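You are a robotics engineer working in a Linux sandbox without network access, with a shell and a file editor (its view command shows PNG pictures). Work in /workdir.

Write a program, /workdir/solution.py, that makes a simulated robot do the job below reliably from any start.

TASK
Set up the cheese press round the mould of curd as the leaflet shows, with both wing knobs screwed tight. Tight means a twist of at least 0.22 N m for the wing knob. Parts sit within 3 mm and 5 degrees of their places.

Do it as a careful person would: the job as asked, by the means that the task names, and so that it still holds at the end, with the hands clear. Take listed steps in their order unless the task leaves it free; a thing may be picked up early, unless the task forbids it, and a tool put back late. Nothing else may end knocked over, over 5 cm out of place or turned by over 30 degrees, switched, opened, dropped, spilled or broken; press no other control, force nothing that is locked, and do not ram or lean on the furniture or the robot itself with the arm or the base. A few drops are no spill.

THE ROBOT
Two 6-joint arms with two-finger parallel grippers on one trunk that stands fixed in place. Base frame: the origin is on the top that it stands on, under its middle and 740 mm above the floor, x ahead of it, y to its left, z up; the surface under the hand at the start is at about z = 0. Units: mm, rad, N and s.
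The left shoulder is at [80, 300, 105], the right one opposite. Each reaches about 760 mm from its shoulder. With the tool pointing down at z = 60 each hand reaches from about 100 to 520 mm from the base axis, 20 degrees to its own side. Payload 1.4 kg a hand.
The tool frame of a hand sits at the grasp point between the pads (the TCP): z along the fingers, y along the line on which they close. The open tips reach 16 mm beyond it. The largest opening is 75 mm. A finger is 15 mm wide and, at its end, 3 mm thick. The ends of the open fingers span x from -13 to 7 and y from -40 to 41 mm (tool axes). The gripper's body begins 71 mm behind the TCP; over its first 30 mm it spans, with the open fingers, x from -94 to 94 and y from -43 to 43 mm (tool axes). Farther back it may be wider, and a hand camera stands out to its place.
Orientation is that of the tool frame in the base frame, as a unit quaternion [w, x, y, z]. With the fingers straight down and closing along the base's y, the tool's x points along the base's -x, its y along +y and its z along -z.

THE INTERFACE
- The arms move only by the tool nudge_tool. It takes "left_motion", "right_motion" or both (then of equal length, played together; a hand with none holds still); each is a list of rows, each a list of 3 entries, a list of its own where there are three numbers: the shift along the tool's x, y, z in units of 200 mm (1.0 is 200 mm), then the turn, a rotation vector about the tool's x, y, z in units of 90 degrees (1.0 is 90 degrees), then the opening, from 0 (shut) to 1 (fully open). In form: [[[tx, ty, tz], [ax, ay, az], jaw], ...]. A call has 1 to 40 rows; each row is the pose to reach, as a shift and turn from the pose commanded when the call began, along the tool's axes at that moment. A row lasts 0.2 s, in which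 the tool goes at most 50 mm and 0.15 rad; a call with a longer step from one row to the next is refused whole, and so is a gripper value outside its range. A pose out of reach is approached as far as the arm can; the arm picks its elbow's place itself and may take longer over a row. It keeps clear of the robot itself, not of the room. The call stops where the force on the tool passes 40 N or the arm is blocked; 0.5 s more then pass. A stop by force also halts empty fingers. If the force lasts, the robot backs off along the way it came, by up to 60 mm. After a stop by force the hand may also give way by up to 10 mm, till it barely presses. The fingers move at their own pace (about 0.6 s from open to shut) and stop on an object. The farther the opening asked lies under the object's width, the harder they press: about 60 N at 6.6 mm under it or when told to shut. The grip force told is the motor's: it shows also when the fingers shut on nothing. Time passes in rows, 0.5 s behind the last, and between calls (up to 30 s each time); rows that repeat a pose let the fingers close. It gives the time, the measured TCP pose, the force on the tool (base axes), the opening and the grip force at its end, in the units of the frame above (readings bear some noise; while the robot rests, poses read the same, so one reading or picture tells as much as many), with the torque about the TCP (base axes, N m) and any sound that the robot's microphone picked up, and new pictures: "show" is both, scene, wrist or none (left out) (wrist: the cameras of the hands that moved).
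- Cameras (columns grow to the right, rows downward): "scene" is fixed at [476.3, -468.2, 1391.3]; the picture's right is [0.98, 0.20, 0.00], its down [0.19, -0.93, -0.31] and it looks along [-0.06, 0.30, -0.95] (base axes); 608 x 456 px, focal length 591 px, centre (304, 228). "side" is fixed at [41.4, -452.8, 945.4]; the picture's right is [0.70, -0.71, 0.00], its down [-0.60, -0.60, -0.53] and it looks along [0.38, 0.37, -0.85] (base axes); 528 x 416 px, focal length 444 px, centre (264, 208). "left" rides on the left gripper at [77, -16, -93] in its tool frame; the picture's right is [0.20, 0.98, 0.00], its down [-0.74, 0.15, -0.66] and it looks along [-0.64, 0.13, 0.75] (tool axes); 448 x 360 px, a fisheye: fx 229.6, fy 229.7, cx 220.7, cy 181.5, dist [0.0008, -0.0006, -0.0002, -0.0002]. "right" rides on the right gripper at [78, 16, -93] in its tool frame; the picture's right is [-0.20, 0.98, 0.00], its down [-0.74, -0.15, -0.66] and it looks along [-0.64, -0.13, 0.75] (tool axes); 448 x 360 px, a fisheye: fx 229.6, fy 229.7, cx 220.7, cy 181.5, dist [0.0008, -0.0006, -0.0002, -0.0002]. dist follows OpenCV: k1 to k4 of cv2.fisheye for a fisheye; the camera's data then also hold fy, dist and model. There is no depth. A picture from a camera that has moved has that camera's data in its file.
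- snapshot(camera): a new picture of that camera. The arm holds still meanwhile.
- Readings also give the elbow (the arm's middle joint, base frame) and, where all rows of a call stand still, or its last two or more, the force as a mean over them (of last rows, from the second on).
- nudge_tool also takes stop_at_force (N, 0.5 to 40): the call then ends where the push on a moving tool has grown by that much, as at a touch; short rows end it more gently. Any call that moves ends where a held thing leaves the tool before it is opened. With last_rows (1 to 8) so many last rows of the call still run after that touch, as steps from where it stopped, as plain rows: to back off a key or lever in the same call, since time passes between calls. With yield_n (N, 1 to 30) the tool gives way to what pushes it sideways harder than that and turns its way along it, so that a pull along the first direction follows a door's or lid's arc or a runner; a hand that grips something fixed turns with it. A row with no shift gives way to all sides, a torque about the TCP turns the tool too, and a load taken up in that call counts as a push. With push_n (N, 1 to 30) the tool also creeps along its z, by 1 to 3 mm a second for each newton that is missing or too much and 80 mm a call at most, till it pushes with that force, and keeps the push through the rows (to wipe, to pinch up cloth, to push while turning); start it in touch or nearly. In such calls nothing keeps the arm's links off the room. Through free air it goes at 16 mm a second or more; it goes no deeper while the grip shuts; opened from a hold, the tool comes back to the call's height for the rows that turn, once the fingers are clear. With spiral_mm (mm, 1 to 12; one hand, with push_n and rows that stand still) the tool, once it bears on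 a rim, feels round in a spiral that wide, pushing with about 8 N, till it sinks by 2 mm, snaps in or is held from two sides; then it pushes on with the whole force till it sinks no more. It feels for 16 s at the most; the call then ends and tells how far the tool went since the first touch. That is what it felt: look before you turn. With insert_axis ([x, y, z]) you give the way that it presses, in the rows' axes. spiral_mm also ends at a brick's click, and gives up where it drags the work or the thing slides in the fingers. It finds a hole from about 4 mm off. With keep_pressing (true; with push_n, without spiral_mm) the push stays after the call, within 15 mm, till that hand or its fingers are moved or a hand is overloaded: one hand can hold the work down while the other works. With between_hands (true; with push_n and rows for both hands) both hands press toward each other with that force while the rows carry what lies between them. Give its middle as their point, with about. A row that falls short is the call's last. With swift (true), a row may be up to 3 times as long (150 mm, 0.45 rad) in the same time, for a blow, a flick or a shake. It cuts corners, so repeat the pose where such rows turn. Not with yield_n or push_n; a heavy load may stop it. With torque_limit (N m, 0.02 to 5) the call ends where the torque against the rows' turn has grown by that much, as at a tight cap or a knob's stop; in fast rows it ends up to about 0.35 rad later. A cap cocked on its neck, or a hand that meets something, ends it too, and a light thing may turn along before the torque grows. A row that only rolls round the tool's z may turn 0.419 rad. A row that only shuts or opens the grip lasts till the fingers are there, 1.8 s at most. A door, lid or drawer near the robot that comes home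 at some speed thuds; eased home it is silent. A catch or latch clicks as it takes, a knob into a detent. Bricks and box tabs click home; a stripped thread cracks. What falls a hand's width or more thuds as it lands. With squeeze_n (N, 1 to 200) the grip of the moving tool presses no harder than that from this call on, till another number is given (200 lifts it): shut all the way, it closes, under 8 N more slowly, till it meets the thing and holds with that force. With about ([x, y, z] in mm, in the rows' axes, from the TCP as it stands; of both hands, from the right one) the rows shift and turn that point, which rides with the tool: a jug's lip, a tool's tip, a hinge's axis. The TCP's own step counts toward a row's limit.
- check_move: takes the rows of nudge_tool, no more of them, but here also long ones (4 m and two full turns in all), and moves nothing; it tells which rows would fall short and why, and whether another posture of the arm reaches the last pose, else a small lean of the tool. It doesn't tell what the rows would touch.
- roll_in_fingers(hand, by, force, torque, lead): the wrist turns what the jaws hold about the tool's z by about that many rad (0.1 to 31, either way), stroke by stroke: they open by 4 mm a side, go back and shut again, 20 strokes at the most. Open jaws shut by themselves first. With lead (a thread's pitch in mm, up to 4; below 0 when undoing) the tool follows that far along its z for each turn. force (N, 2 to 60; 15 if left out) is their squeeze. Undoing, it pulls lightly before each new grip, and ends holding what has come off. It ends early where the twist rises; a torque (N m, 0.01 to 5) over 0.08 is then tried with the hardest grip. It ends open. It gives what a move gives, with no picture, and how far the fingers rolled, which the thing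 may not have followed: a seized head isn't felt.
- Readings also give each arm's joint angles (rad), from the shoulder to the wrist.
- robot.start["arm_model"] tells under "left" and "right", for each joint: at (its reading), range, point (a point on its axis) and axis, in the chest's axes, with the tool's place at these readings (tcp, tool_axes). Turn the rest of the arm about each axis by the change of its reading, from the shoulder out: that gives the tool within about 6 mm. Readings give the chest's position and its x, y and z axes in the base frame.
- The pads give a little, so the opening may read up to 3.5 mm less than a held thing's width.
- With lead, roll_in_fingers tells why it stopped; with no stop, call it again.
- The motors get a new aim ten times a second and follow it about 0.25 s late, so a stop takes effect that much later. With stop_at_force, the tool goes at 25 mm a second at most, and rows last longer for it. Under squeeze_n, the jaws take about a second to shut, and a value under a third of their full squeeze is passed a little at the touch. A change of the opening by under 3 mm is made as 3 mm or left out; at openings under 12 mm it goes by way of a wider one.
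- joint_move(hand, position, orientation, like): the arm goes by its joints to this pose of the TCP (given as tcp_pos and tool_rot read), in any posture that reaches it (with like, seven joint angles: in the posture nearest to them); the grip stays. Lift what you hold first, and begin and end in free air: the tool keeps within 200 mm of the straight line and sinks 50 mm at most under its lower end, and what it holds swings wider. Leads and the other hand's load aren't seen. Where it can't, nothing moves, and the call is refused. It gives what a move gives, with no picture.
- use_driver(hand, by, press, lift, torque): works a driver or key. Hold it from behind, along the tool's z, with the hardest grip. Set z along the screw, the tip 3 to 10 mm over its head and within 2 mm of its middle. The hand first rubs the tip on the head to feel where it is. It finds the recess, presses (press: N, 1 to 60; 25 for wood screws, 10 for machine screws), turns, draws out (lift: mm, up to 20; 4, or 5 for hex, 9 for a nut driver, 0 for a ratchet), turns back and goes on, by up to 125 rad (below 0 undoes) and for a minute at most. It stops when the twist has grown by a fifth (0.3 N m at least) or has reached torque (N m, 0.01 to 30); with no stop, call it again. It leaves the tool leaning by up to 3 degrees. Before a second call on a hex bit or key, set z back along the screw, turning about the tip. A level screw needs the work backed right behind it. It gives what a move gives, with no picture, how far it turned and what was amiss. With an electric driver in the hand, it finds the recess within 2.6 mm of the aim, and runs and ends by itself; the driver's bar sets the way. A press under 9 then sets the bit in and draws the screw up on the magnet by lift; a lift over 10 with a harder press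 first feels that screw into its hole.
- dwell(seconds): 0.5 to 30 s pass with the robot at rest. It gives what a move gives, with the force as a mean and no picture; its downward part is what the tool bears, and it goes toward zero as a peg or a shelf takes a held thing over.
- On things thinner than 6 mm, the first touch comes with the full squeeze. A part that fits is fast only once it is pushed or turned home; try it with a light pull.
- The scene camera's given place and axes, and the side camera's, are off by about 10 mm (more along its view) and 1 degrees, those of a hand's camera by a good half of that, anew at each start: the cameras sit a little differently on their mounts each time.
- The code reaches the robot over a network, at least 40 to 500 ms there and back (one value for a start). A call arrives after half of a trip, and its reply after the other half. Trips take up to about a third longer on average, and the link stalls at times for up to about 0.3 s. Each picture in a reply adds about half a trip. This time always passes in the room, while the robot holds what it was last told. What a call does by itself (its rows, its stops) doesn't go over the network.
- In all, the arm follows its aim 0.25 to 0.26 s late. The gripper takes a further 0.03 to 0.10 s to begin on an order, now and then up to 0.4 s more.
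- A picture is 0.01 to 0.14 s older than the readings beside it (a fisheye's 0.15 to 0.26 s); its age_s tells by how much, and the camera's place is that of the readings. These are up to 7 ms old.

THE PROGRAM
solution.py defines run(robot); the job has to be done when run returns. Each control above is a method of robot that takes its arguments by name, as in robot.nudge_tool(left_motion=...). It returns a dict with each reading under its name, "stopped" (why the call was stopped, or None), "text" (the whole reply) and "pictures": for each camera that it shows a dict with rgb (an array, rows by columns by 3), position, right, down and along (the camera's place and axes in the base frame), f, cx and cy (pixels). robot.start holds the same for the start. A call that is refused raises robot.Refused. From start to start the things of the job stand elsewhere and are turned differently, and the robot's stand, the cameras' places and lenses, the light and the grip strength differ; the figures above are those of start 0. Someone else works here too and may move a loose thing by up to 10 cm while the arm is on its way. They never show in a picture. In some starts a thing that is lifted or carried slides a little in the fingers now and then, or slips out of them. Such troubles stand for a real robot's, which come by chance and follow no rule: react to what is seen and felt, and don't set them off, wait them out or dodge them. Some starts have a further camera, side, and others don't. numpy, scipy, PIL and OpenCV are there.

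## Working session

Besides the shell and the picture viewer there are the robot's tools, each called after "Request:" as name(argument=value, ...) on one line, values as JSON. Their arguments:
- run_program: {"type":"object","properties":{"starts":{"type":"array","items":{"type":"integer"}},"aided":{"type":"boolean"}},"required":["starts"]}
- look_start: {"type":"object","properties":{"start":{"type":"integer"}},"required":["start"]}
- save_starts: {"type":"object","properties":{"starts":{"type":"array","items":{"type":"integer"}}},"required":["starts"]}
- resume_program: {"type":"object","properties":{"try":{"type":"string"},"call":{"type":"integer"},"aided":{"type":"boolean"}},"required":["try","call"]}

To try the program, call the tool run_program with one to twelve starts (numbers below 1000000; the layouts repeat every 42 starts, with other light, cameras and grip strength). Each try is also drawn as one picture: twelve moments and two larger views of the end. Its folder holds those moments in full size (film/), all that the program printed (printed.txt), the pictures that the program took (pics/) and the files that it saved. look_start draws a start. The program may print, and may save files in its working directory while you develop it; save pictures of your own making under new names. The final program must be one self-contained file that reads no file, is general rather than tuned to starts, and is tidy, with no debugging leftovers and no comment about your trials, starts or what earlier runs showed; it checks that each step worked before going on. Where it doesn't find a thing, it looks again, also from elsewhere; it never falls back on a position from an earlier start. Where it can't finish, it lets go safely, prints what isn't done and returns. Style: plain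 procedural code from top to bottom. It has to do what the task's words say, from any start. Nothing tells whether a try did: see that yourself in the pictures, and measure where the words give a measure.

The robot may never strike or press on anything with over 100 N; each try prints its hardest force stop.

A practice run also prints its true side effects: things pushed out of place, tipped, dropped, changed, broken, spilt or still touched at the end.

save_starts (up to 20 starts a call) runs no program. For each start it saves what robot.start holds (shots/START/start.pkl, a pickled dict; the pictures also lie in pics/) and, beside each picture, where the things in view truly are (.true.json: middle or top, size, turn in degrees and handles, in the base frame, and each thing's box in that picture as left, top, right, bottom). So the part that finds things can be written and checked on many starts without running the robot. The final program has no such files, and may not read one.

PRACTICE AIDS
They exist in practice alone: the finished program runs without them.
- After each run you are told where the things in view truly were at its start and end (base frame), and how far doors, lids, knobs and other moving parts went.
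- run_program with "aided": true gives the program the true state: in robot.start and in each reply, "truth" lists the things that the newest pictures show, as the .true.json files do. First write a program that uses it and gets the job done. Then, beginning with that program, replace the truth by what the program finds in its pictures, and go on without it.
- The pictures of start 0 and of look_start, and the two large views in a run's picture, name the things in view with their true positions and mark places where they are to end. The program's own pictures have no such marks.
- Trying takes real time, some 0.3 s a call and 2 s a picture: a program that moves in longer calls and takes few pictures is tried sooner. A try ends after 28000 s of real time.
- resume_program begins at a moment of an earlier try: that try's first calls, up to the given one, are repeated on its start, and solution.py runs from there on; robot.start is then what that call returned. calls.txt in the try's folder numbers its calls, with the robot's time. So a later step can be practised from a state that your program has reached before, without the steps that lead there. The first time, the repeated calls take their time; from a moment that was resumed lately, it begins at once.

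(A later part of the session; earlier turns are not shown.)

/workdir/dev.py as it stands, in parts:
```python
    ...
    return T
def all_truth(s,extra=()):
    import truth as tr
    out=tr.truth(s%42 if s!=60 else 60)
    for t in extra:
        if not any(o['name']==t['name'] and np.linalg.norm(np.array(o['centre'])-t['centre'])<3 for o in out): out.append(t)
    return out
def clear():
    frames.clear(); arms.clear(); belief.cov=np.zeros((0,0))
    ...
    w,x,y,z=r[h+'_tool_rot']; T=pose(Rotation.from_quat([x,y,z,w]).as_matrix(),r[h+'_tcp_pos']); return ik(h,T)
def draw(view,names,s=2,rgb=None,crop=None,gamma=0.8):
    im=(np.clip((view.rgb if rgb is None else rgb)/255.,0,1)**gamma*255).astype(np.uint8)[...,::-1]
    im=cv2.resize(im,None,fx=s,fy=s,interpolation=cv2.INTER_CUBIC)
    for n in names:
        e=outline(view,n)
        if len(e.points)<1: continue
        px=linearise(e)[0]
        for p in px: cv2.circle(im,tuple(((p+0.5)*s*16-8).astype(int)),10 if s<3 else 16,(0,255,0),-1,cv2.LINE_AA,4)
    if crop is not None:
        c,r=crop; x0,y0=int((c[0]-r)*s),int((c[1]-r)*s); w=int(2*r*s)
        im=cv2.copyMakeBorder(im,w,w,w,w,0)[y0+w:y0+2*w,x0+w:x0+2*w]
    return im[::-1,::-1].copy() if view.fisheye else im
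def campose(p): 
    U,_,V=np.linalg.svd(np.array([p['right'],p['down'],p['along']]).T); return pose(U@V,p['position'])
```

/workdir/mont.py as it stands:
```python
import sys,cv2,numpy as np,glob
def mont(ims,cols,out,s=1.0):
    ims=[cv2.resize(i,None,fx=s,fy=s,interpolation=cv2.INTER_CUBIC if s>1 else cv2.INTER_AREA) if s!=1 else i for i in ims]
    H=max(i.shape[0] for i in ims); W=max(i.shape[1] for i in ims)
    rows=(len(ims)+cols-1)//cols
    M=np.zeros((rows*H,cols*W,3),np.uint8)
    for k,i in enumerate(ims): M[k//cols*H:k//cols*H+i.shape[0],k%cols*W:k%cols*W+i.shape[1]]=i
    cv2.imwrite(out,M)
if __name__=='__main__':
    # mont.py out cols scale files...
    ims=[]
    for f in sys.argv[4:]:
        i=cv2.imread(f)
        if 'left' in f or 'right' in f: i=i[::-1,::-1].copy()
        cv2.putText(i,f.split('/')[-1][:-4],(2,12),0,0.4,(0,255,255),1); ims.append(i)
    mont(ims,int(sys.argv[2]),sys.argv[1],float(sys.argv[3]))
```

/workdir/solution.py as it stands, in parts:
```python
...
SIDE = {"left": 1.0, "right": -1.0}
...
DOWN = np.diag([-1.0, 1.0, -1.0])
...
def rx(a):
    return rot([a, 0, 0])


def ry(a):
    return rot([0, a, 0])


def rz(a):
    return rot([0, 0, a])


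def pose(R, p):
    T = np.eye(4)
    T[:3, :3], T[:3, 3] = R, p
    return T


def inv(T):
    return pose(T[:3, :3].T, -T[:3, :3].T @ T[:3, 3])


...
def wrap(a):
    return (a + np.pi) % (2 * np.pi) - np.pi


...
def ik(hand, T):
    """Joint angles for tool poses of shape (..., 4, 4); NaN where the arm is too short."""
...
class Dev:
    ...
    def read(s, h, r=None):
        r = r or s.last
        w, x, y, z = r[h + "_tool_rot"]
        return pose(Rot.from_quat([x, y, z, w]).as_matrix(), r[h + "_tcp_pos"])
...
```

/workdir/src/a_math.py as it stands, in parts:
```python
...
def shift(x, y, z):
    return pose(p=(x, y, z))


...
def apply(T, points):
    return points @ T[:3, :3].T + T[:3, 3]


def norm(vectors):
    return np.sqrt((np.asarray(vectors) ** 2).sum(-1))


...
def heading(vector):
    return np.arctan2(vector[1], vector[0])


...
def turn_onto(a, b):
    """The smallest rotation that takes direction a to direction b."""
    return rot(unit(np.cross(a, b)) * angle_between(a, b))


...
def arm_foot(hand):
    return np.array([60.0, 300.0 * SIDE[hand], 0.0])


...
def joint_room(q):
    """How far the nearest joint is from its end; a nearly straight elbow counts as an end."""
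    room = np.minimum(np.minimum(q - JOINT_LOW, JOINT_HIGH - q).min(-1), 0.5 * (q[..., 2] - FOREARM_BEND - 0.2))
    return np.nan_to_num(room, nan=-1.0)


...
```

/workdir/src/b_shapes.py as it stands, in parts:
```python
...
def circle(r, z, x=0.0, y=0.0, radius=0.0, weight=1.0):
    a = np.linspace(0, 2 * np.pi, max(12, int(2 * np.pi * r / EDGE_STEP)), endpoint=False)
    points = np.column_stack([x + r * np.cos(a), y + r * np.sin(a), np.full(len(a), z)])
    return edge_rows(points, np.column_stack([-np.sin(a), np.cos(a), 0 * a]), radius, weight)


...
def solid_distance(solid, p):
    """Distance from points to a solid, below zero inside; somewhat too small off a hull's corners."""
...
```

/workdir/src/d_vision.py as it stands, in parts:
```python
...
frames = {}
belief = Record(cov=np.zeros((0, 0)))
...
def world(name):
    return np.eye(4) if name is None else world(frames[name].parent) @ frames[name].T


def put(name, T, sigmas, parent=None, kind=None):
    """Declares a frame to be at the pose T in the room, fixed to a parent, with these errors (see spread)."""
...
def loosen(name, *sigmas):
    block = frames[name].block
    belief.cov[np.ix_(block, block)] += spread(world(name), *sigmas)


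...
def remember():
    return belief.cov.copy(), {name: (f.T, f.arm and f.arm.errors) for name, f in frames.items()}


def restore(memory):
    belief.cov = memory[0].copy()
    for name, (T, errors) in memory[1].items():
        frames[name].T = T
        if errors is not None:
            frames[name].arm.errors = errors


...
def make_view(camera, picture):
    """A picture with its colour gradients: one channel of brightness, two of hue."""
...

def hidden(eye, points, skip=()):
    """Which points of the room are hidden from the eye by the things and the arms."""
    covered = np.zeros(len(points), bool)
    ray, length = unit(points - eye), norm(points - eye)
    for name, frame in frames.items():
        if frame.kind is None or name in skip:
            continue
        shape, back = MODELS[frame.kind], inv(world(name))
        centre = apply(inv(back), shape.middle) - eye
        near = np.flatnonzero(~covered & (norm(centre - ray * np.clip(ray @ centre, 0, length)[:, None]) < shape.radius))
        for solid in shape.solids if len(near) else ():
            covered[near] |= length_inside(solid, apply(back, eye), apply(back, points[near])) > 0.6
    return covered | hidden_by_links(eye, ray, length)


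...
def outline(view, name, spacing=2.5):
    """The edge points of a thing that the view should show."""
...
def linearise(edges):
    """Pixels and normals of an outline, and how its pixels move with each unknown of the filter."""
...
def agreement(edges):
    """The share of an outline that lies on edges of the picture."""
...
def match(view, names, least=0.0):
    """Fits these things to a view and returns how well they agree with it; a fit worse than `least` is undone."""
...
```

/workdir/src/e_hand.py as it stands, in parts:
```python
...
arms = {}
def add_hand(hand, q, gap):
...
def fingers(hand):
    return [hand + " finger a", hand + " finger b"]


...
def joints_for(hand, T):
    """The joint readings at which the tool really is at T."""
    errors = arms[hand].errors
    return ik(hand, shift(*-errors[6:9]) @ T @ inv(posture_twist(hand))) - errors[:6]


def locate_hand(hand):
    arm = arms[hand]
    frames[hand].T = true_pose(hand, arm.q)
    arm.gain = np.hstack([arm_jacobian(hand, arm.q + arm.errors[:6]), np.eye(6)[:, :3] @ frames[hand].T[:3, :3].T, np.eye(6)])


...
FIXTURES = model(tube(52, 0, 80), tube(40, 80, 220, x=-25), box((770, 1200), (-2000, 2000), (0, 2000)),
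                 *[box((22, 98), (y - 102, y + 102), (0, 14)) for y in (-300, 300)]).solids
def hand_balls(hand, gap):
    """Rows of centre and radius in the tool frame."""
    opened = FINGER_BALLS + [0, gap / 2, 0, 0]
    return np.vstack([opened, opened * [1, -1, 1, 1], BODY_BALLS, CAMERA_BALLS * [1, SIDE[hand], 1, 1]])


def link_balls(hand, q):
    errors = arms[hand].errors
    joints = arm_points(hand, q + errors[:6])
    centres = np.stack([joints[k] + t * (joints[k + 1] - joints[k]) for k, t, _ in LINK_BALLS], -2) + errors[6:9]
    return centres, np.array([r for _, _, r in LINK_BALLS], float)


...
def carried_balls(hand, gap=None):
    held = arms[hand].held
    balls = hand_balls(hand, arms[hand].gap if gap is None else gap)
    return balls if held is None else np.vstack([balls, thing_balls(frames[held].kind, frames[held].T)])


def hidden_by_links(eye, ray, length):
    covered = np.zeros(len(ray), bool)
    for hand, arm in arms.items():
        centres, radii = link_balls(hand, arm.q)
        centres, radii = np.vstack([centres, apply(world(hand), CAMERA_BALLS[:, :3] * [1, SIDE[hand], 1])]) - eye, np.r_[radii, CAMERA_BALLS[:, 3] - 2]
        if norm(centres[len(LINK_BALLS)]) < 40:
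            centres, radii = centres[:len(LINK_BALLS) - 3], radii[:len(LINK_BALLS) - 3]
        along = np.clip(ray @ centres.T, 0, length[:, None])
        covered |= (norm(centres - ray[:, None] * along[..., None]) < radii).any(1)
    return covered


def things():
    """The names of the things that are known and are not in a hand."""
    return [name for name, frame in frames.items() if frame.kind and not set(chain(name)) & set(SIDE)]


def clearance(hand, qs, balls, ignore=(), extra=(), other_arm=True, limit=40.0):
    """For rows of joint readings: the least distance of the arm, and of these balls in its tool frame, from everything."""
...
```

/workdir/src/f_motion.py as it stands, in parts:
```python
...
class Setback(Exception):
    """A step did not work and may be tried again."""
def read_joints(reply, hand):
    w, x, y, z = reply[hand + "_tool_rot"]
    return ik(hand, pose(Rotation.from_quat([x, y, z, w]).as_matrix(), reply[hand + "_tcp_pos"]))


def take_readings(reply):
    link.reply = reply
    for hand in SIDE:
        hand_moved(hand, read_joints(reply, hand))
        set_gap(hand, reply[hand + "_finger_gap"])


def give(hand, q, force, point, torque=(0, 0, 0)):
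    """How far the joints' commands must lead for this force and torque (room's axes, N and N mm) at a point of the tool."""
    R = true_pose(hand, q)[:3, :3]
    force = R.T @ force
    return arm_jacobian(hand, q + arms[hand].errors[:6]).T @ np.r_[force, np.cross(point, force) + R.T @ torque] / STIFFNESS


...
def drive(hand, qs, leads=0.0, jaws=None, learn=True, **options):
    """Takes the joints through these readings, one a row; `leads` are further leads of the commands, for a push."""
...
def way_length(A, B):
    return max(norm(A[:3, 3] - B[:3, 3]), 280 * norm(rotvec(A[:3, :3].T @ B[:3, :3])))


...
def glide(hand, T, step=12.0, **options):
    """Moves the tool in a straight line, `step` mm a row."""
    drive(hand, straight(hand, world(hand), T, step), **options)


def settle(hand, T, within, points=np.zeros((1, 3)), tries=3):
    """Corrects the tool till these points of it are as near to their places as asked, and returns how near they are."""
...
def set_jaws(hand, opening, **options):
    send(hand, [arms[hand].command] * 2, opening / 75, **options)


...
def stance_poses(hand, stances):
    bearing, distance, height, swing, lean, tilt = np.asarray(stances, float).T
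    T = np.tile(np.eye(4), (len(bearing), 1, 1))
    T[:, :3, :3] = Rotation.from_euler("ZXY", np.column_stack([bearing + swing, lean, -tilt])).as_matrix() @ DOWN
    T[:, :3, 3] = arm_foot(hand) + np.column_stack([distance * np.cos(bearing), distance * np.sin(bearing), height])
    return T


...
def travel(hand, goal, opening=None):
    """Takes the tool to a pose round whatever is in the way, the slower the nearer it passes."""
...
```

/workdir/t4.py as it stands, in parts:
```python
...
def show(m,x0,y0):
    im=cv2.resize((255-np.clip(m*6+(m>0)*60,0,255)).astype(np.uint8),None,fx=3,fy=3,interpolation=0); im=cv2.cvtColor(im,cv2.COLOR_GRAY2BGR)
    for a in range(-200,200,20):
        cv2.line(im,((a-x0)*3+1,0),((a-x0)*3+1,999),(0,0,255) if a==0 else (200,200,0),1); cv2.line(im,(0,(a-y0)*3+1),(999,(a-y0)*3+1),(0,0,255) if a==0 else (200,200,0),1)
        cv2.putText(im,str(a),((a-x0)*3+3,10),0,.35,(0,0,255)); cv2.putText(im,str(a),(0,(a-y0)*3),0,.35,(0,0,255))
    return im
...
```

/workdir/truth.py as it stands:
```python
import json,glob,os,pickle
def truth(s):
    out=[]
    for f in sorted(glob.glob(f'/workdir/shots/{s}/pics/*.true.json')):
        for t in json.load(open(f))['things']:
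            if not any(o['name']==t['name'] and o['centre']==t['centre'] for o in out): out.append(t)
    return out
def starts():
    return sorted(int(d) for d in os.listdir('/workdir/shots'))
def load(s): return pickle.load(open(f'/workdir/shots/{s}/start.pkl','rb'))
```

```bash
cd /workdir && cat > src/h_look.py <<'EOF'


# ---------------------------------------------------------------- looking

SEEN = 0.3
ROUND = ("mould", "follower", "block", "spring", "washer", "pin")


def take_view(camera):
    picture = link.robot.snapshot(camera=camera)["pictures"][camera]
    if camera + " camera" not in frames:
        left, _, right = np.linalg.svd(np.array([picture["right"], picture["down"], picture["along"]]).T)
        put(camera + " camera", pose(left @ right, picture["position"]), (12, 20, 1.2 * DEG, 1.2 * DEG))
    view = make_view(camera + " camera", picture)
    view.picture = picture  #D
    return view


def doubt(name):
    """The standard error of a thing's own place."""
    block = frames[name].block
    return np.sqrt(belief.cov[block[:3], block[:3]].max())


def shaken(name, mm):
    """Allows for a thing having shifted by about that much on what it stands on."""
    shape = MODELS[frames[name].kind]
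    upright = abs(world(name)[2, 2]) > 0.9
    loosen(name, mm, 0.1 * mm, 0.0, 0.0 if frames[name].kind in ROUND and upright else min(mm / shape.radius, 0.2))


def slid(name, mm):
    """Allows for a held thing having slid and swivelled between the pads."""
    frame = frames[name]
    swivel = min(mm * 1.2 * DEG, 8 * DEG)
    back = inv(frame.T)
    turn = np.vstack([np.cross(back[:3, 3], back[:3, :3].T).T, back[:3, :3]])
    ways = np.hstack([np.vstack([back[:3, :3], np.zeros((3, 3))]) * [mm, 0.2 * mm, mm], turn * [0.4 * swivel, swivel, 0.4 * swivel]])
    if frame.kind in ROUND:
        ways[5] = 0
    belief.cov[np.ix_(frame.block, frame.block)] += ways @ ways.T


def shown(view, name):
    """Whether enough of a thing is in the view to judge it."""
    shape = MODELS[frames[name].kind]
    size = shape.radius * view.f / norm(apply(world(name), shape.middle) - world(view.camera)[:3, 3])
    return size > 5 and len(outline(view, name).points) > max(12, 1.0 * min(size, 60))


def look(camera, *wanted):
    """Takes a picture and corrects the filter by it. Returns how well each thing that should show agrees with it."""
    view = take_view(camera)
    eye = world(view.camera)[:3, 3]
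    for name in things():
        shaken(name, 0.1)
    if camera in SIDE and arms[camera].gap > 30 and not arms[camera].held and doubt(view.camera) > 0.35:
        match(view, fingers(camera), SEEN)
    held = [arm.held for arm in arms.values() if arm.held]
    if camera in SIDE and arms[camera].held:
        match(view, [arms[camera].held], SEEN)
    around = sorted(things(), key=lambda name: norm(apply(world(name), MODELS[frames[name].kind].middle) - eye) - 2 * MODELS[frames[name].kind].radius)
    around = [name for name in around if name != "leaflet" and shown(view, name)]
    around = [name for k, name in enumerate(around) if k < 9 or name in wanted]
    known = [name for name in around if doubt(name) < 1.6] or around
    before = remember()
    match(view, known)
    if min([agreement(outline(view, name)) for name in known], default=1) < SEEN:
        known = [name for name in known if agreement(outline(view, name)) >= SEEN]
        restore(before)
        match(view, known)
    for name in around:
        if name not in known or doubt(name) > 1:
            match(view, [name], SEEN + 0.05)
    for hand in SIDE:
        if hand != camera and norm(world(hand)[:3, 3] - eye) < 420:
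            match(view, fingers(hand) + [name for name in held if name == arms[hand].held], SEEN)
    found = {name: agreement(outline(view, name)) for name in around + [name for name in held if shown(view, name)]}
    trace_view(view, found, wanted)  #D
    return found


PARKED = {hand: stance_poses(hand, [(65 * DEG * side, 230, 240, 0, 0, 20 * DEG)])[0] for hand, side in SIDE.items()}


def park(hand):
    if way_length(world(hand), PARKED[hand]) > 40:
        travel(hand, PARKED[hand])


def room_beside(hand, qs, other_poses):
    """The clearance of these joint readings, with the other tool where it is and at each of the given poses."""
    other, balls = arms[OTHER[hand]], carried_balls(hand, 75)
    room, now = clearance(hand, qs, balls, limit=60), other.q
    for T in other_poses:
        other.q = joints_for(OTHER[hand], T)
        locate_hand(OTHER[hand])
        room = np.minimum(room, clearance(hand, qs, balls[:1], things(), limit=60))
    other.q = now
    locate_hand(OTHER[hand])
    return room


def viewpoints(hand, points, distance, steepness, across=None, other_poses=()):
    """Tool poses from which the hand's camera sees the points, the best first: near to the given distance and
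    steepness, and if possible square to the direction `across`."""
    random, n, target = np.random.default_rng(2), 4000, np.mean(points, 0)
    bearing = heading(target - arm_foot(hand)) + random.uniform(-1.7, 1.7, n)
    steep, far = np.clip(steepness + random.normal(size=n) * 0.3, 0.1, 1.5), distance * np.exp(random.uniform(-0.1, 0.8, n))
    ray = np.column_stack([np.cos(bearing) * np.cos(steep), np.sin(bearing) * np.cos(steep), -np.sin(steep)])
    angles = np.column_stack([bearing + np.pi / 2, np.pi / 2 + steep, random.normal(size=n) * 0.6, -random.uniform(15, 27, n) * DEG])
    R = Rotation.from_euler("ZXZ", angles[:, :3]).as_matrix() @ Rotation.from_euler("x", angles[:, 3:]).as_matrix()
    T = np.tile(np.eye(4), (n, 1, 1))
    T[:, :3, :3], T[:, :3, 3] = R, target - ray * far[:, None]
    T = T @ inv(frames[hand + " camera"].T)
    qs = joints_for(hand, T)
    cost = 2 * np.log(far / distance) + (steep - steepness) ** 2 + 0.15 * angles[:, 2] ** 2
    if across is not None:
        cost += 2.5 * (np.cos(bearing - heading(across))) ** 2
    best = [k for k in np.argsort(cost) if joint_room(qs[k]) > 0.12 and T[k, 2, 3] > 70 and abs(T[k, 2, 1]) < 0.85][:150]
    best = [k for k, room in zip(best, room_beside(hand, qs[best], other_poses) if best else []) if room > 32][:40]
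    own = [hand] + fingers(hand)
    for k in best:
        cost[k] += 4 * hidden(target - ray[k] * far[k], np.array(points), own, OTHER[hand]).mean()
    return [T[k] for k in sorted(best, key=lambda k: cost[k])]


def go_and_see(hand, points, distance, steepness, across=None, other_poses=()):
    """Takes the hand to where its camera sees the points; tells whether there is such a place."""
    for T in viewpoints(hand, points, distance, steepness, across, other_poses)[:3]:
        try:
            travel(hand, T, 75)
            return True
        except Setback:
            continue
    return False
EOF
cat > src/i_grasp.py <<'EOF'


# ---------------------------------------------------------------- grasps

TILTS = np.array([-60, -45, -30, -15, 0, 10, 20, 28, 35, 42, 48, 54, 60, 66, 75]) * DEG
WEIGHT = dict(dish=1.0, mould=3.0, follower=0.8, block=0.4, wooden_bar=0.9, metal_bar=1.6, spring=0.2, washer=0.0, knob=0.15, pin=0.1)
LIFT = dict(pin=40.0)


def grasp(point, depth, tilt, width, opening, turn=0.0, cost=0.0):
    """The tool's pose on a part: the pads' middle line, `depth` from the tips, meets the point."""
    R = ry(-tilt) @ DOWN
    T = pose(rz(turn)) @ pose(R, np.array(point, float) - R @ [-0.42 * depth, 0, 16 - 0.9 * depth])
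    return Record(T=T, width=width, opening=opening, cost=cost + 0.3 * (tilt - 0.3) ** 2)


def turns(count):
    return np.array([pose(rz(2 * np.pi * k / count)) for k in range(count)])


def with_flip(poses, height):
    return np.concatenate([poses, shift(0, 0, height) @ pose(rx(np.pi)) @ poses])


GRASPS = dict(
    dish=[grasp((3 * np.tan(t - 0.35), side * 58.3, 15.5), 5, t, 3, 17, a) for t in TILTS[3:11] for side in (1, -1)
          for a in np.arange(24) * 15 * DEG if abs(wrap(a - (np.pi if side > 0 else 0))) > 40 * DEG],
    mould=[grasp((8 * np.tan(t - 0.35), side * 42.5, 63), 8, t, 5, 26) for t in TILTS[3:11] for side in (1, -1)],
    follower=[grasp((0, 0, z), 8, t, 42, 60, cost=0.05 * (z - 28)) for t in TILTS[3:12] for z in (28, 32)],
    block=[grasp((0, 0, 16), 8, t, 56, 75) for t in TILTS[3:12]],
    wooden_bar=[grasp((x, 0, 13), 7, t, 32, 52, cost=(x / 45) ** 2) for t in TILTS[1:13] for x in range(-60, 61, 12)],
    metal_bar=[grasp((x, 0, 5), 8, t, 28, 48, cost=(x / 35) ** 2) for t in TILTS[1:13] for x in range(-60, 61, 12)],
    spring=[grasp((0, 0, 25), depth, t, 22, 42, cost=0.06 * (9 - depth)) for t in TILTS[4:] for depth in (9, 5)],
    washer=[grasp((0, 0, 2.3), 5, t, 26, 42) for t in TILTS[4:]],
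    knob=[grasp((0, 0, 17), depth, t, 48, 66, cost=0.08 * (8 - depth)) for t in np.r_[TILTS[4:], np.pi / 2] for depth in (8, 4.5)],
    pin=[grasp((0, 0, 76), 7, t, 18, 40) for t in TILTS[4:]],
)
SYMMETRY = dict(dish=turns(1), mould=turns(24), follower=turns(24), block=turns(24), wooden_bar=turns(2), metal_bar=turns(2),
                spring=with_flip(turns(24), D["sh"]), washer=turns(24), knob=turns(2), pin=turns(24))


def strain(hand, tools, opening, ignore=(), extra=()):
    """A cost for each series of tool poses (shape n, k, 4, 4) by how near it comes to things and to the joints' ends."""
    qs = joints_for(hand, tools)
    room = joint_room(qs).min(1)
    cost = np.where(room > 0.06, 0.1 / np.maximum(room, 0.06) + 0.12 * ((qs[:, 0, 4] - np.pi / 2) ** 2 + qs[:, 0, 5] ** 2), np.inf)
    good = np.flatnonzero(room > 0.06)
    if len(good):
        near = clearance(hand, qs[good].reshape(-1, 6), hand_balls(hand, opening), ignore, extra, False, 12).reshape(len(good), -1).min(1)
        cost[good] += np.where(near > 1, 3 / np.maximum(near, 1), np.inf)
    return cost


def pick_costs(hand, name, where, wanted):
    """For each wanted grasp of a part that lies at `where`: the cost of taking it so, and the best of its symmetries."""
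    kind = frames[name].kind
    grasps, symmetry = GRASPS[kind], SYMMETRY[kind]
    costs = np.full((len(grasps), len(symmetry)), np.inf)
    if wanted.any():
        at = (where @ symmetry[None] @ np.array([g.T for g in grasps])[wanted, None]).reshape(-1, 4, 4)
        tools = np.stack([at, at @ shift(0, 0, -22), at @ shift(0, 0, -60), shift(0, 0, LIFT.get(kind, 30)) @ at], 1)
        level = (np.abs(at[:, 2, 1]) < 0.6) & (at[:, 2, 2] < -0.3)
        found = np.full(len(at), np.inf)
        found[level] = strain(hand, tools[level, :3], grasps[0].opening, [name], [(kind, where)])
        found[joint_room(joints_for(hand, tools[:, 3])) < 0.04] = np.inf
        costs[wanted] = (found + 6 * at[:, 2, 1] ** 2).reshape(-1, len(symmetry))
    return costs.min(1), costs.argmin(1)


def place_costs(hand, name, seat, held_at):
    """For each tool pose on the part: the cost of putting the part in its seat so, the best way round, and the drop."""
    opening = GRASPS[frames[name].kind][0].opening
    parts = np.array([seat_pose(seat, way) for way in seat.ways])
    at = (parts[None] @ held_at[:, None]).reshape(-1, 4, 4)
    rise = seat.entry() - seat.height()
    costs = strain(hand, np.stack([shift(0, 0, rise + up) @ at for up in (0, 25)], 1), opening - 10, [name])
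    costs += np.tile(seat.way_costs, len(held_at))
    drops, lowest = np.zeros(len(at)), np.full(len(at), np.inf)
    for drop in seat.drops:
        todo = np.flatnonzero(np.isfinite(costs) & (lowest > 0.8 + 0.05 * drop))
        low = shift(0, 0, drop) @ at[todo]
        tools = np.stack([low, shift(0, 0, (rise - drop) / 2) @ low, low @ shift(0, 0, -20), low @ shift(0, 0, -45)], 1)
        cost = strain(hand, tools, opening - 6, [name]) + 0.05 * drop
        better = todo[cost < lowest[todo]]
        lowest[better], drops[better] = cost[cost < lowest[todo]], drop
    costs, drops = (costs + lowest).reshape(len(held_at), -1) / 2, drops.reshape(len(held_at), -1)
    return costs.min(1), costs.argmin(1), drops[np.arange(len(held_at)), costs.argmin(1)]


def free_spots(name):
    """Places on the top, the handiest first, where a part could be set down clear of everything."""
    grid = np.array([(x, y, 5.0) for x in range(170, 480, 25) for y in range(-450, 451, 25)])
    room = np.min([solid_distance(solid, grid) for solid in FIXTURES], 0)
    for other in set(things()) - {name}:
        for solid in MODELS[frames[other].kind].solids:
            room = np.minimum(room, np.min([solid_distance(solid, apply(inv(world(other)), grid + UP * z)) for z in (0, 12)], 0))
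    room -= MODELS[frames[name].kind].radius
    cost = np.where(room > 20, norm(grid[:, :2] - (250, 0)) / 300 - np.minimum(room, 90) / 60, np.inf)
    spots = []
    while np.isfinite(cost.min()) and len(spots) < 7:
        spots.append(grid[cost.argmin(), :2])
        cost[norm(grid[:, :2] - spots[-1]) < 90] = np.inf
    return spots


def plan_transfer(name, seat):
    """Chooses the hand and the grasp that take a part to its seat, or else to a spot from where another grasp will."""
    kind = frames[name].kind
    grasps = GRASPS[kind]
    own, every = np.array([g.cost for g in grasps]), np.ones(len(grasps), bool)
    now = {hand: pick_costs(hand, name, world(name), every) for hand in SIDE}
    then = {hand: place_costs(hand, name, seat, np.array([g.T for g in grasps]))[0] + own for hand in SIDE}

    def best(first, second):
        return min(((first[hand] + second[hand]).min(), hand, (first[hand] + second[hand]).argmin()) for hand in SIDE)

    def plan(hand, k, cost, spot=None):
        return Record(hand=hand, grasp=grasps[k], symmetry=SYMMETRY[kind][now[hand][1][k]], cost=cost, spot=spot)

    cost, hand, k = best({hand: now[hand][0] for hand in SIDE}, then)
    chosen = plan(hand, k, cost)
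    rests = [RESTING[kind][0]] + [RESTING[kind][1]] * (kind == "knob")
    for spot in free_spots(name) if cost > 6 else []:
        for where in [shift(*spot, 0) @ turn @ rest for rest in rests for turn in turns(1 if kind in ROUND else 8)]:
            there = {hand: pick_costs(hand, name, where, np.isfinite(now[hand][0]) | np.isfinite(then[hand])) for hand in SIDE}
            there_costs = {hand: there[hand][0] for hand in SIDE}
            first, hand, k = best({hand: now[hand][0] for hand in SIDE}, there_costs)
            cost = 0.5 * first + best(there_costs, then)[0] + 2
            if cost < chosen.cost:
                chosen = plan(hand, k, cost, where @ SYMMETRY[kind][there[hand][1][k]])
        if chosen.cost < 7.5:
            break
    return chosen
EOF
cat > src/g_rest.py <<'EOF'


# ---------------------------------------------------------------- how the parts may lie

def resting(kind, R):
    """The pose of a part that lies on the top turned so, with its middle over the origin."""
    shape = MODELS[kind]
    return pose(R, (*-(R @ shape.middle)[:2] * (abs(R[2, 2]) < 0.9), -(shape.corners @ R[2]).min()))


RESTING = {kind: [resting(kind, np.eye(3))] for kind in MODELS}
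for lying in ("spring", "pin", "knob"):
    RESTING[lying].append(resting(lying, rx(np.pi / 2)))
EOF
cat > src/j_steps.py <<'EOF'


# ---------------------------------------------------------------- taking a part

def rest_at(name, T, mm, parent=None, height=0.3, lean=0.2 * DEG):
    put(name, T, (0, height, lean, 0), parent, frames[name].kind if name in frames else name.split()[0])
    shaken(name, mm)


def sight(hand, name):
    if look(hand, name).get(name, 0) < SEEN:
        raise Setback(f"the {name} isn't where it was")


def pick(name, plan):
    hand, grip, arm = plan.hand, plan.grasp, arms[plan.hand]
    leaning = 0.1 < abs(world(name)[2, 1]) < 0.9
    rest_at(name, world(name) @ plan.symmetry, 3, None, *((1.5, 2 * DEG) if leaning else ()))
    expected = world(name)

    def tool(back):
        return world(name) @ grip.T @ shift(0, 0, -back)

    standoffs = np.array([shift(0, 0, up) @ tool(back) for back, up in ((85, 25), (80, 0), (60, 0))])
    qs = joints_for(hand, standoffs)
    good = joint_room(qs) > 0.05
    good[good] = clearance(hand, qs[good], hand_balls(hand, 75)) > 15
    travel(hand, standoffs[np.r_[good[:-1], True].argmax()], max(grip.opening, 50))
    sight(hand, name)
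    if way_length(expected, world(name)) > 40:
        raise Setback(f"the {name} has moved")
    glide(hand, tool(28), 20, jaws=grip.opening / 75)
    sight(hand, name)
    glide(hand, tool(12), 8)
    settle(hand, tool(12), 1.5, tries=2)
    glide(hand, tool(0), 6)
    settle(hand, tool(0), 1.0, tries=2)
    set_jaws(hand, 0)
    note("closed", name, round(arm.gap, 1), (inv(grip.T) @ inv(world(name)) @ world(hand))[:3, 3])  #D
    if abs(arm.gap - grip.width + 1) > 4:
        let_go(hand, grip.opening)
        shaken(name, 6)
        raise Setback(f"the fingers didn't close on the {name}")
    grasped = inv(world(name)) @ world(hand)
    across = grip.T[:3, 1]
    grasped[:3, :3] = turn_onto(grasped[:3, 1], across) @ grasped[:3, :3]
    grasped[:3, 3] -= across * (across @ (grasped[:3, 3] - grip.T[:3, 3]))
    put(name, world(hand) @ inv(grasped), (0.2, 0.2, 0, 0), hand)
    slid(name, 2.0)
    arm.held, arm.weight, arm.held_gap = name, WEIGHT[frames[name].kind], arm.gap
    glide(hand, shift(0, 0, LIFT.get(frames[name].kind, 30)) @ world(hand), 8)
    note("lifted", name, round(arm.gap, 1), "bias", arm.bias / DEG)  #D
    check_hold(hand)


def check_hold(hand):
    arm = arms[hand]
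    if arm.gap < arm.held_gap - 2.5 - 0.05 * arm.held_gap or arm.gap < 0.5:
        raise Setback(f"the {arm.held} has slipped out")


def let_go(hand, opening, parent=None):
    """Opens the fingers and draws them back."""
    arm, name = arms[hand], arms[hand].held
    if name:
        rest_at(name, world(name), 1.5, parent, 1.5, 1 * DEG)
        arm.held = None
        drive(hand, [arm.q], learn=False)
    set_jaws(hand, opening)
    glide(hand, world(hand) @ shift(0, 0, -45), 14)


# ---------------------------------------------------------------- putting a part in its seat

def seat_pose(seat, way, height=None):
    """The part's pose over its seat, upright and turned the given way, with its foot at that height."""
    guide = world(seat.guide)
    place = apply(guide, np.array([seat.x, 0, seat.guide_z]))
    return pose(rz(heading(guide[:3, 0])), (*place[:2], seat.height() if height is None else height)) @ way


def make_seat(kind, guide, guide_z, support, support_z, x=0.0, drops=(0,)):
    """A seat: the part goes in at the height `guide_z` of its guide and comes to rest at `support_z` on its support."""
    ways, costs = turns(2 if kind in ("dish", "wooden_bar", "metal_bar") else 24), 0.0
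    if kind == "dish":
        outward = -(world(guide) @ ways)[:, 0, 1]
        costs = np.where(outward > 0.5, np.inf, 0)
    leans = dict(washer=(0, 8, 15), spring=(0, 3)).get(kind, (0,))
    return Record(guide=guide, guide_z=guide_z, x=x, drops=drops,
                  ways=np.array([way @ pose(ry(-lean * DEG)) for lean in leans for way in ways]),
                  way_costs=np.concatenate([costs + np.full(len(ways), 0.12 * lean) for lean in leans]),
                  entry=lambda: world(guide)[2, 3] + guide_z, height=lambda: world(support)[2, 3] + support_z)


def lower_into(hand, name, seat):
    """Brings the held part over its seat, lines it up by both hand cameras, and lowers it in. Returns its way round."""
    arm, other, kind = arms[hand], OTHER[hand], frames[name].kind
    slid(name, 1.0)
    look(hand, name)
    cost, way, drop = (v[0] for v in place_costs(hand, name, seat, inv(frames[name].T)[None]))
    note("place", name, "cost", round(cost, 2), "drop", drop)  #D
    if not np.isfinite(cost):
        raise Setback(f"the {name} can't be put in as it is held")

    def tool(height):
        return seat_pose(seat, seat.ways[way], height) @ inv(frames[name].T)

    def holes():
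        return apply(frames[name].T, np.array([[-ROD_X, 0, 0], [ROD_X, 0, 0]]) if kind.endswith("bar") else np.zeros((1, 3)))

    travel(hand, tool(seat.entry() + 25))
    check_hold(hand)
    slid(name, 2.0)
    look(hand, name)
    targets = [apply(seat_pose(seat, turn, seat.entry() + up), np.array([x, 0, 0])) for up in (3, 10) for turn in turns(2)
               for x in ((ROD_X + 21,) if kind.endswith("bar") else (0,))]
    watched = go_and_see(other, targets, 170, 0.5, targets[0] - world(hand + " camera")[:3, 3], [tool(seat.entry()), tool(seat.height() + drop)])
    cameras = [other] * watched + [hand]
    glide(hand, tool(seat.entry() + 10), 8)
    for attempt in range(4):
        for _ in range(3):
            for camera in cameras:
                look(camera, name, seat.guide)
            off = settle(hand, tool(seat.entry() + 6), 2.5, holes(), tries=0)
            settle(hand, tool(seat.entry() + 6), 0.6, holes())
            note("lined up", round(off, 1), (apply(world(hand), holes()) - apply(tool(seat.entry()), holes())).round(1).tolist())  #D
            if off < 2.5:
                break
        check_hold(hand)
        if feel_in(hand, name, tool, holes(), seat):
            break
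        glide(hand, tool(seat.entry() + 8), 6)
        slid(name, 1.5)
        shaken("base", 1.0)
    else:
        raise Setback(f"the {name} doesn't go in")
    return tool, drop, cameras


def feel_in(hand, name, tool, holes, seat):
    """Lowers the part on to the mouth of its seat and, if it stays there, rubs it round till it sinks in."""
    arm, entry = arms[hand], seat.entry()
    depth = min(8.0, entry - seat.height())

    def sunk():
        note("sunk", (apply(world(hand), holes) - apply(tool(entry), holes)).round(1).tolist(), link.reply[hand + "_contact_force"])  #D
        return entry - world(name)[2, 3]

    glide(hand, tool(entry + 2), 3)
    settle(hand, tool(entry + 2), 0.6, holes, tries=2)
    glide(hand, tool(entry - depth), 2.5, learn=False)
    if sunk() > 0.55 * depth:
        return True
    press = give(hand, arm.q, -1.5 * UP, holes.mean(0))
    for radius in (2.0, 3.5, 5.0):
        angles = np.arange(20) * np.pi / 4
        circle_path = [shift(*(radius * min(1, (k + 1) / 4, (19 - k) / 4) * np.array([np.cos(a), np.sin(a)])), 0) @ tool(entry - 3) for k, a in enumerate(angles)]
        drive(hand, joints_for(hand, np.array(circle_path)), press, learn=False)
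        if sunk() > 0.55 * depth:
            return True
    return False


def place(hand, name, seat):
    arm = arms[hand]
    tool, drop, cameras = lower_into(hand, name, seat)
    glide(hand, tool(seat.height() + drop + 3), 7, learn=False)
    note("lowered", (world(hand) - tool(seat.height()))[:3, 3], link.reply[hand + "_contact_force"])  #D
    arm.weight *= 0.5
    glide(hand, tool(seat.height() + drop - 2 * (drop == 0)), 3, learn=False)
    note("seated", (world(hand) - tool(seat.height()))[:3, 3], link.reply[hand + "_contact_force"])  #D
    yaw = heading((world(name) @ inv(seat_pose(seat, np.eye(4))))[:3, 0])
    let_go(hand, GRASPS[frames[name].kind][0].opening - 6, "base")
    rest_at(name, seat_pose(seat, pose(rz(yaw))), 1.5, "base", 2.0, 1 * DEG)
    shaken("base", 1.0)
    for camera in cameras:
        look(camera, name)
    note("placed", name, (inv(world("base")) @ world(name))[:3, 3], "seat z", round(seat.height(), 1))  #D


def set_down(hand, name, where):
    def tool(up):
        return shift(0, 0, up) @ where @ inv(frames[name].T)

    look(hand, name)
    travel(hand, tool(30))
    check_hold(hand)
    look(hand, name)
    glide(hand, tool(6), 8)
    settle(hand, tool(5), 1.5, tries=1)
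    glide(hand, tool(-1), 3, learn=False)
    let_go(hand, GRASPS[frames[name].kind][0].opening)
    rest_at(name, where, 4)


def fetch(name, seat):
    """Takes a part with a grasp that suits its seat, if need be after setting it down elsewhere; returns the hand."""
    for _ in range(3):
        plan = plan_transfer(name, seat)
        note("plan", name, plan.hand, "cost", round(plan.cost, 2), "tilt", round(np.degrees(np.arccos(-plan.grasp.T[2, 2]))), plan.grasp.T[:3, 3], None if plan.spot is None else plan.spot[:3, 2:].T)  #D
        if not np.isfinite(plan.cost):
            raise Setback(f"there is no way to take the {name}")
        park(OTHER[plan.hand])
        pick(name, plan)
        if plan.spot is None:
            return plan.hand
        set_down(plan.hand, name, plan.spot)
    raise Setback(f"no grasp of the {name} suits its seat")
EOF
cat > src/y_run.py <<'EOF'


# ---------------------------------------------------------------- the job

def seat_of(name):
    kind, d = name.split()[0], Record(**D)
    x = ROD_X * (1 if name.endswith("1") else -1)
    if kind == "dish":
        return make_seat(kind, "base", d.ringz + 3, "base", d.bh)
    if kind == "mould":
        return make_seat(kind, "dish", 9, "dish", 2.5)
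    if kind == "follower":
        return make_seat(kind, "mould", d.mh, "mould", d.curd, drops=(0, 4, 8))
    if kind == "block":
        return make_seat(kind, "follower", d.fph, "follower", d.fbh)
    if kind == "wooden_bar":
        return make_seat(kind, "base", d.rodtop, "block", d.kh, drops=(0, 4, 12, 25, 40))
    if kind == "spring":
        return make_seat(kind, "base", d.rodtop, "wooden_bar", d.wh, x, drops=(0, 10, 25, 40))
    if kind == "metal_bar":
        return make_seat(kind, "base", d.rodtop, "spring 1", d.sh, drops=(0, 6, 12))
    if kind == "washer":
        return make_seat(kind, "base", d.rodtop, "metal_bar", d.mz, x, drops=(4, 8, 12))
    if kind == "knob":
        return make_seat(kind, "base", d.rodtop, "base", d.rodtop - 6, x)
    return make_seat(kind, "metal_bar", d.mz, "wooden_bar", d.wh, drops=(0, 10, 20))


ORDER = ["dish", "mould", "follower", "block", "wooden_bar", "spring 1", "spring 2", "metal_bar", "washer 1", "washer 2", "knob 1", "knob 2", "pin"]


def run(robot):
    link.robot = robot
    done = dev_start(robot)  #D
    for name in ORDER:
        if name in done: continue  #D
        dev_step(name, done)  #D
        if name.startswith("knob"): break  #D
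        seat = seat_of(name)
        hand = fetch(name, seat)
        place(hand, name, seat)
        done.append(name)
        dev_truth(name)  #D
EOF
cat > src/z_dev.py <<'EOF'


# ---------------------------------------------------------------- development only
import glob, os, pickle, sys, time
sys.path.insert(0, "/workdir")
np.set_printoptions(precision=2, suppress=True, linewidth=170)
KIND = {'cheese press base': 'base', 'whey dish': 'dish', 'curd mould': 'mould', 'follower disc': 'follower', 'pusher block': 'block', 'wooden pressing bar': 'wooden_bar', 'metal cross bar': 'metal_bar', 'press spring': 'spring', 'nylon washer': 'washer', 'wing knob': 'knob', 'gauge pin': 'pin', 'peg board': 'board', 'bar rest': 'rest', 'leaflet': 'leaflet'}
DEV = Record(calls=0, views=0, truth=[], start=None, offline=False)


class Counting:
    def __init__(self, robot): self.robot = robot
    def __getattr__(self, key):
        f = getattr(self.robot, key)
        if not callable(f): return f
        def call(**kw):
            r = f(**kw); DEV.calls += 1
            if key == "snapshot" and r.get("truth"): DEV.truth = r["truth"]
            return r
        return call


def note(*a):
    print(f"[{DEV.calls} {link.reply['clock'] if link.reply else 0:.0f}s {time.process_time():.0f}c]", *a, flush=True)


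def truth_pose(t):
    k = KIND[t['name']]; c = np.array(t['centre']); yaw = t['yaw'] * DEG
    if t['tilt'] > 60:
        return shift(c[0], c[1], 0) @ pose(rz(yaw)) @ RESTING[k][-1]
    T = pose(rz(yaw), [c[0], c[1], t['foot_top_z'][0]])
    return T @ shift(0, 8, 0) if k == 'dish' else T


def draw(view, names, s=2, rgb=None, crop=None, gamma=0.8, colours={}):
    im = (np.clip((view.rgb if rgb is None else rgb) / 255., 0, 1) ** gamma * 255).astype(np.uint8)[..., ::-1]
    im = cv2.resize(im, None, fx=s, fy=s, interpolation=cv2.INTER_CUBIC)
    for n in names:
        e = outline(view, n, 3.5)
        if len(e.points) < 1: continue
        for p in linearise(e)[0]: cv2.circle(im, tuple(((p + 0.5) * s * 16 - 8).astype(int)), 10 if s < 3 else 16, colours.get(n, (0, 255, 0)), -1, cv2.LINE_AA, 4)
    if crop is not None:
        c, r = crop; x0, y0 = int((c[0] - r) * s), int((c[1] - r) * s); w = int(2 * r * s)
        im = cv2.copyMakeBorder(im, w, w, w, w, 0)[y0 + w:y0 + 2 * w, x0 + w:x0 + 2 * w]
    return im[::-1, ::-1].copy() if view.fisheye else im


def dev_state():
    return dict(frames=frames, arms=arms, cov=belief.cov, calls=DEV.calls, views=DEV.views, extra={k: v for k, v in vars(link).items() if k not in ("robot", "reply")})


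def load_state(s):
    frames.clear(); frames.update(s["frames"]); arms.clear(); arms.update(s["arms"]); belief.cov = s["cov"]
    DEV.calls, DEV.views = s["calls"], s["views"]; vars(link).update(s.get("extra", {}))


def trace_view(view, found, wanted):
    if DEV.offline: return
    DEV.views += 1; os.makedirs("dbg", exist_ok=True); tag = f"dbg/{DEV.views:03d}_{view.camera.split()[0]}"
    s = dev_state(); s["cov"] = s["cov"].astype(np.float32)
    pickle.dump(dict(state=s, picture={**view.picture, "rgb": cv2.imencode(".png", view.picture["rgb"])[1]}, camera=view.camera, found=found, truth=DEV.truth), open(tag + ".pkl", "wb"))
    low = {n: round(a, 2) for n, a in found.items() if a < 0.4 or n in wanted}
    note("look", DEV.views, view.camera.split()[0], len(found), low)


def dev_truth(name):
    for t in DEV.truth:
        if KIND[t["name"]] in (frames[name].kind, "base"):
            note("  truth", KIND[t["name"]], t["centre"], t["foot_top_z"], t["yaw"], t["tilt"])
    note("  mine", world(name)[:3, 3], "base", world("base")[:3, 3], round(heading(world("base")[:3, 0]) / DEG, 1))


def dev_step(name, done):
    os.makedirs("ck", exist_ok=True)
    pickle.dump(dict(state=dev_state(), done=list(done), q={h: arms[h].q for h in arms}, clock=link.reply["clock"]), open(f"ck/{DEV.calls}.pkl", "wb"))
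    note("=====", name, "checkpoint", DEV.calls)


def dev_start(robot):
    link.robot = Counting(robot); link.reply = robot.start
    if robot.start["clock"] > 0.5:
        best = None
        for f in glob.glob("/workdir/runs/*/ck/*.pkl"):
            if os.path.dirname(os.path.dirname(f)) != open("/workdir/resume.txt").read().strip(): continue
            c = pickle.load(open(f, "rb")); d = sum(np.abs(c["q"][h] - read_joints(robot.start, h)).sum() for h in SIDE) + 1e-4 * abs(c["clock"] - robot.start["clock"])
            if best is None or d < best[0]: best = d, c, f
        load_state(best[1]["state"]); print("resumed", best[2], best[0]); take_readings(robot.start)
        return best[1]["done"]
    for hand in SIDE:
        add_hand(hand, read_joints(robot.start, hand), robot.start[hand + "_finger_gap"])
    import truth
    centre = [t for t in robot.start["truth"] if t["name"].startswith("cheese")][0]["centre"]
    known = [t for s in truth.starts() if any(t["centre"] == centre for t in truth.truth(s)) for t in truth.truth(s)]
    listed = []
    for t in robot.start["truth"] + known:
        if not any(o["name"] == t["name"] and norm(np.array(o["centre"]) - t["centre"]) < 8 for o in listed): listed.append(t)
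    for t in listed:
        k = KIND[t["name"]]; n = k if k not in ("spring", "washer", "knob") else f"{k} {1 + sum(x.startswith(k) for x in frames)}"
        if n not in frames: rest_at(n, truth_pose(t), 3)
    if "rest" not in frames:
        m, w = world("metal_bar"), world("wooden_bar")
        rest_at("rest", shift(0, 0, -14) @ m @ shift(0, 33 * np.sign((inv(m) @ w)[1, 3]), 0), 4)
    note(things())
    for hand in SIDE:
        look(hand)
    return []
EOF
cat > build.py <<'EOF'
#!/usr/bin/env python3
import sys,glob,re
mode=sys.argv[1] if len(sys.argv)>1 else 'dev'
text=''
for f in sorted(glob.glob('/workdir/src/[a-z]_*.py')):
    if mode=='final' and f.endswith('_dev.py'): continue
    text+=open(f).read()
if mode=='final': text=''.join(l for l in text.splitlines(True) if not l.rstrip().endswith('#D'))
else: text='import os\nos.environ["OMP_NUM_THREADS"]=os.environ["OPENBLAS_NUM_THREADS"]="1"\n'+text
compile(text,'solution.py','exec')
open('/workdir/solution.py','w').write(text); print(mode,text.count('\n'),'lines')
EOF
chmod +x build.py
python3 - <<'EOF'
s=open('src/d_vision.py').read()
s=s.replace("def hidden(eye, points, skip=()):","def hidden(eye, points, skip=(), hands=SIDE):").replace("hidden_by_links(eye, ray, length)","hidden_by_links(eye, ray, length, hands)")
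open('src/d_vision.py','w').write(s)
s=open('src/e_hand.py').read()
s=s.replace("def hidden_by_links(eye, ray, length):","def hidden_by_links(eye, ray, length, hands):").replace("    for hand, arm in arms.items():\n        centres, radii = link_balls(hand, arm.q)","    for hand in set(hands) & set(arms):\n        centres, radii = link_balls(hand, arms[hand].q)")
open('src/e_hand.py','w').write(s)
s=open('src/h_look.py').read()
s=s.replace("own, OTHER[hand])","own, [OTHER[hand]])")
open('src/h_look.py','w').write(s)
s=open('dev.py').read()
a=s.index("KIND="); b=s.index("def all_truth"); s=s[:a]+s[b:]
a=s.index("def draw("); b=s.index("def campose"); s=s[:a]+s[b:]
s+='''DEV.offline=True
def load_look(f):
    d=pickle.load(open(f,'rb')); load_state(d['state']); belief.cov=belief.cov.astype(float)
    p=dict(d['picture']); p['rgb']=cv2.imdecode(p['rgb'],1); v=make_view(d['camera'],p); v.picture=p
    return v,d
'''
open('dev.py','w').write(s)
EOF
cat > show.py <<'EOF'
from dev import *
# show.py run ids [scale] [cols] [raw]
run=glob.glob(f'runs/{sys.argv[1]}*')[0]; ids=[]
for a in sys.argv[2].split(','): ids+=list(range(int(a.split('-')[0]),int(a.split('-')[-1])+1))
sc=float(sys.argv[3]) if len(sys.argv)>3 else 1.3; cols=int(sys.argv[4]) if len(sys.argv)>4 else 3; ims=[]
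for i in ids:
    f=glob.glob(f'{run}/dbg/{i:03d}_*.pkl')
    if not f: continue
    v,d=load_look(f[0]); names=[n for n,fr in frames.items() if fr.kind and fr.kind!='palm'] if len(sys.argv)<6 else []
    im=draw(v,names,sc,v.picture['rgb'],colours={n:(0,0,255) for n,a in d['found'].items() if a<SEEN}); cv2.putText(im,os.path.basename(f[0])[:-4],(3,14),0,.5,(0,255,255)); ims.append(im)
mont(ims,cols,'v/a.png')
EOF
cat > plantest.py <<'EOF'
from dev import *
import truth
# offline: plan every step of a layout, assuming that each one works
def setup(s):
    clear(); st=truth.load(s); link.reply=st
    for h in SIDE: add_hand(h,ik(h,PARKED[h]),75)
    for t in truth.truth(s):
        k=KIND[t['name']]; n=k if k not in("spring","washer","knob") else f"{k} {1+sum(x.startswith(k) for x in frames)}"
        T=truth_pose(t)
        if n not in frames: rest_at(n,T,1)
    if 'rest' not in frames and 'metal_bar' in frames and 'wooden_bar' in frames:
        m,w=world('metal_bar'),world('wooden_bar'); rest_at('rest',shift(0,0,-14)@m@shift(0,33*np.sign((inv(m)@w)[1,3]),0),1)
if __name__=='__main__':
  for s in map(int,sys.argv[1:]):
    setup(s); out=[]; t0=time.time()
    for name in ORDER:
        seat=seat_of(name)
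        if name not in frames: rest_at(name,seat_pose(seat,np.eye(4)),1); out.append(name+' ?'); continue
        p=plan_transfer(name,seat); txt=''
        if p.spot is not None:
            txt=f'{p.hand[0]}>'; rest_at(name,p.spot,1); p=plan_transfer(name,seat)
        c,w,d=place_costs(p.hand,name,seat,p.grasp.T[None])
        out.append(f"{name[:2]+name[-1]} {txt}{p.hand[0]}{np.degrees(np.arccos(-p.grasp.T[2,2])):.0f}/{p.cost:.1f}"+(f"d{d[0]:.0f}" if d[0] else ''))
        rest_at(name,seat_pose(seat,turns(24)[0] if name.startswith(('washer','spring')) else seat.ways[w[0]]),1)
    print(s,' '.join(out),f'{time.time()-t0:.0f}s',flush=True)
EOF
OMP_NUM_THREADS=1 python3 plantest.py 1 4 5 34
```

```text
Traceback (most recent call last):
  File "/workdir/plantest.py", line 19, in <module>
    p=plan_transfer(name,seat); txt=''
  File "/workdir/src/i_grasp.py", line 122, in plan_transfer
    rests = [RESTING[kind][0]] + [RESTING[kind][1]] * (kind == "knob")
                                  ~~~~~~~~~~~~~^^^
IndexError: list index out of range
```

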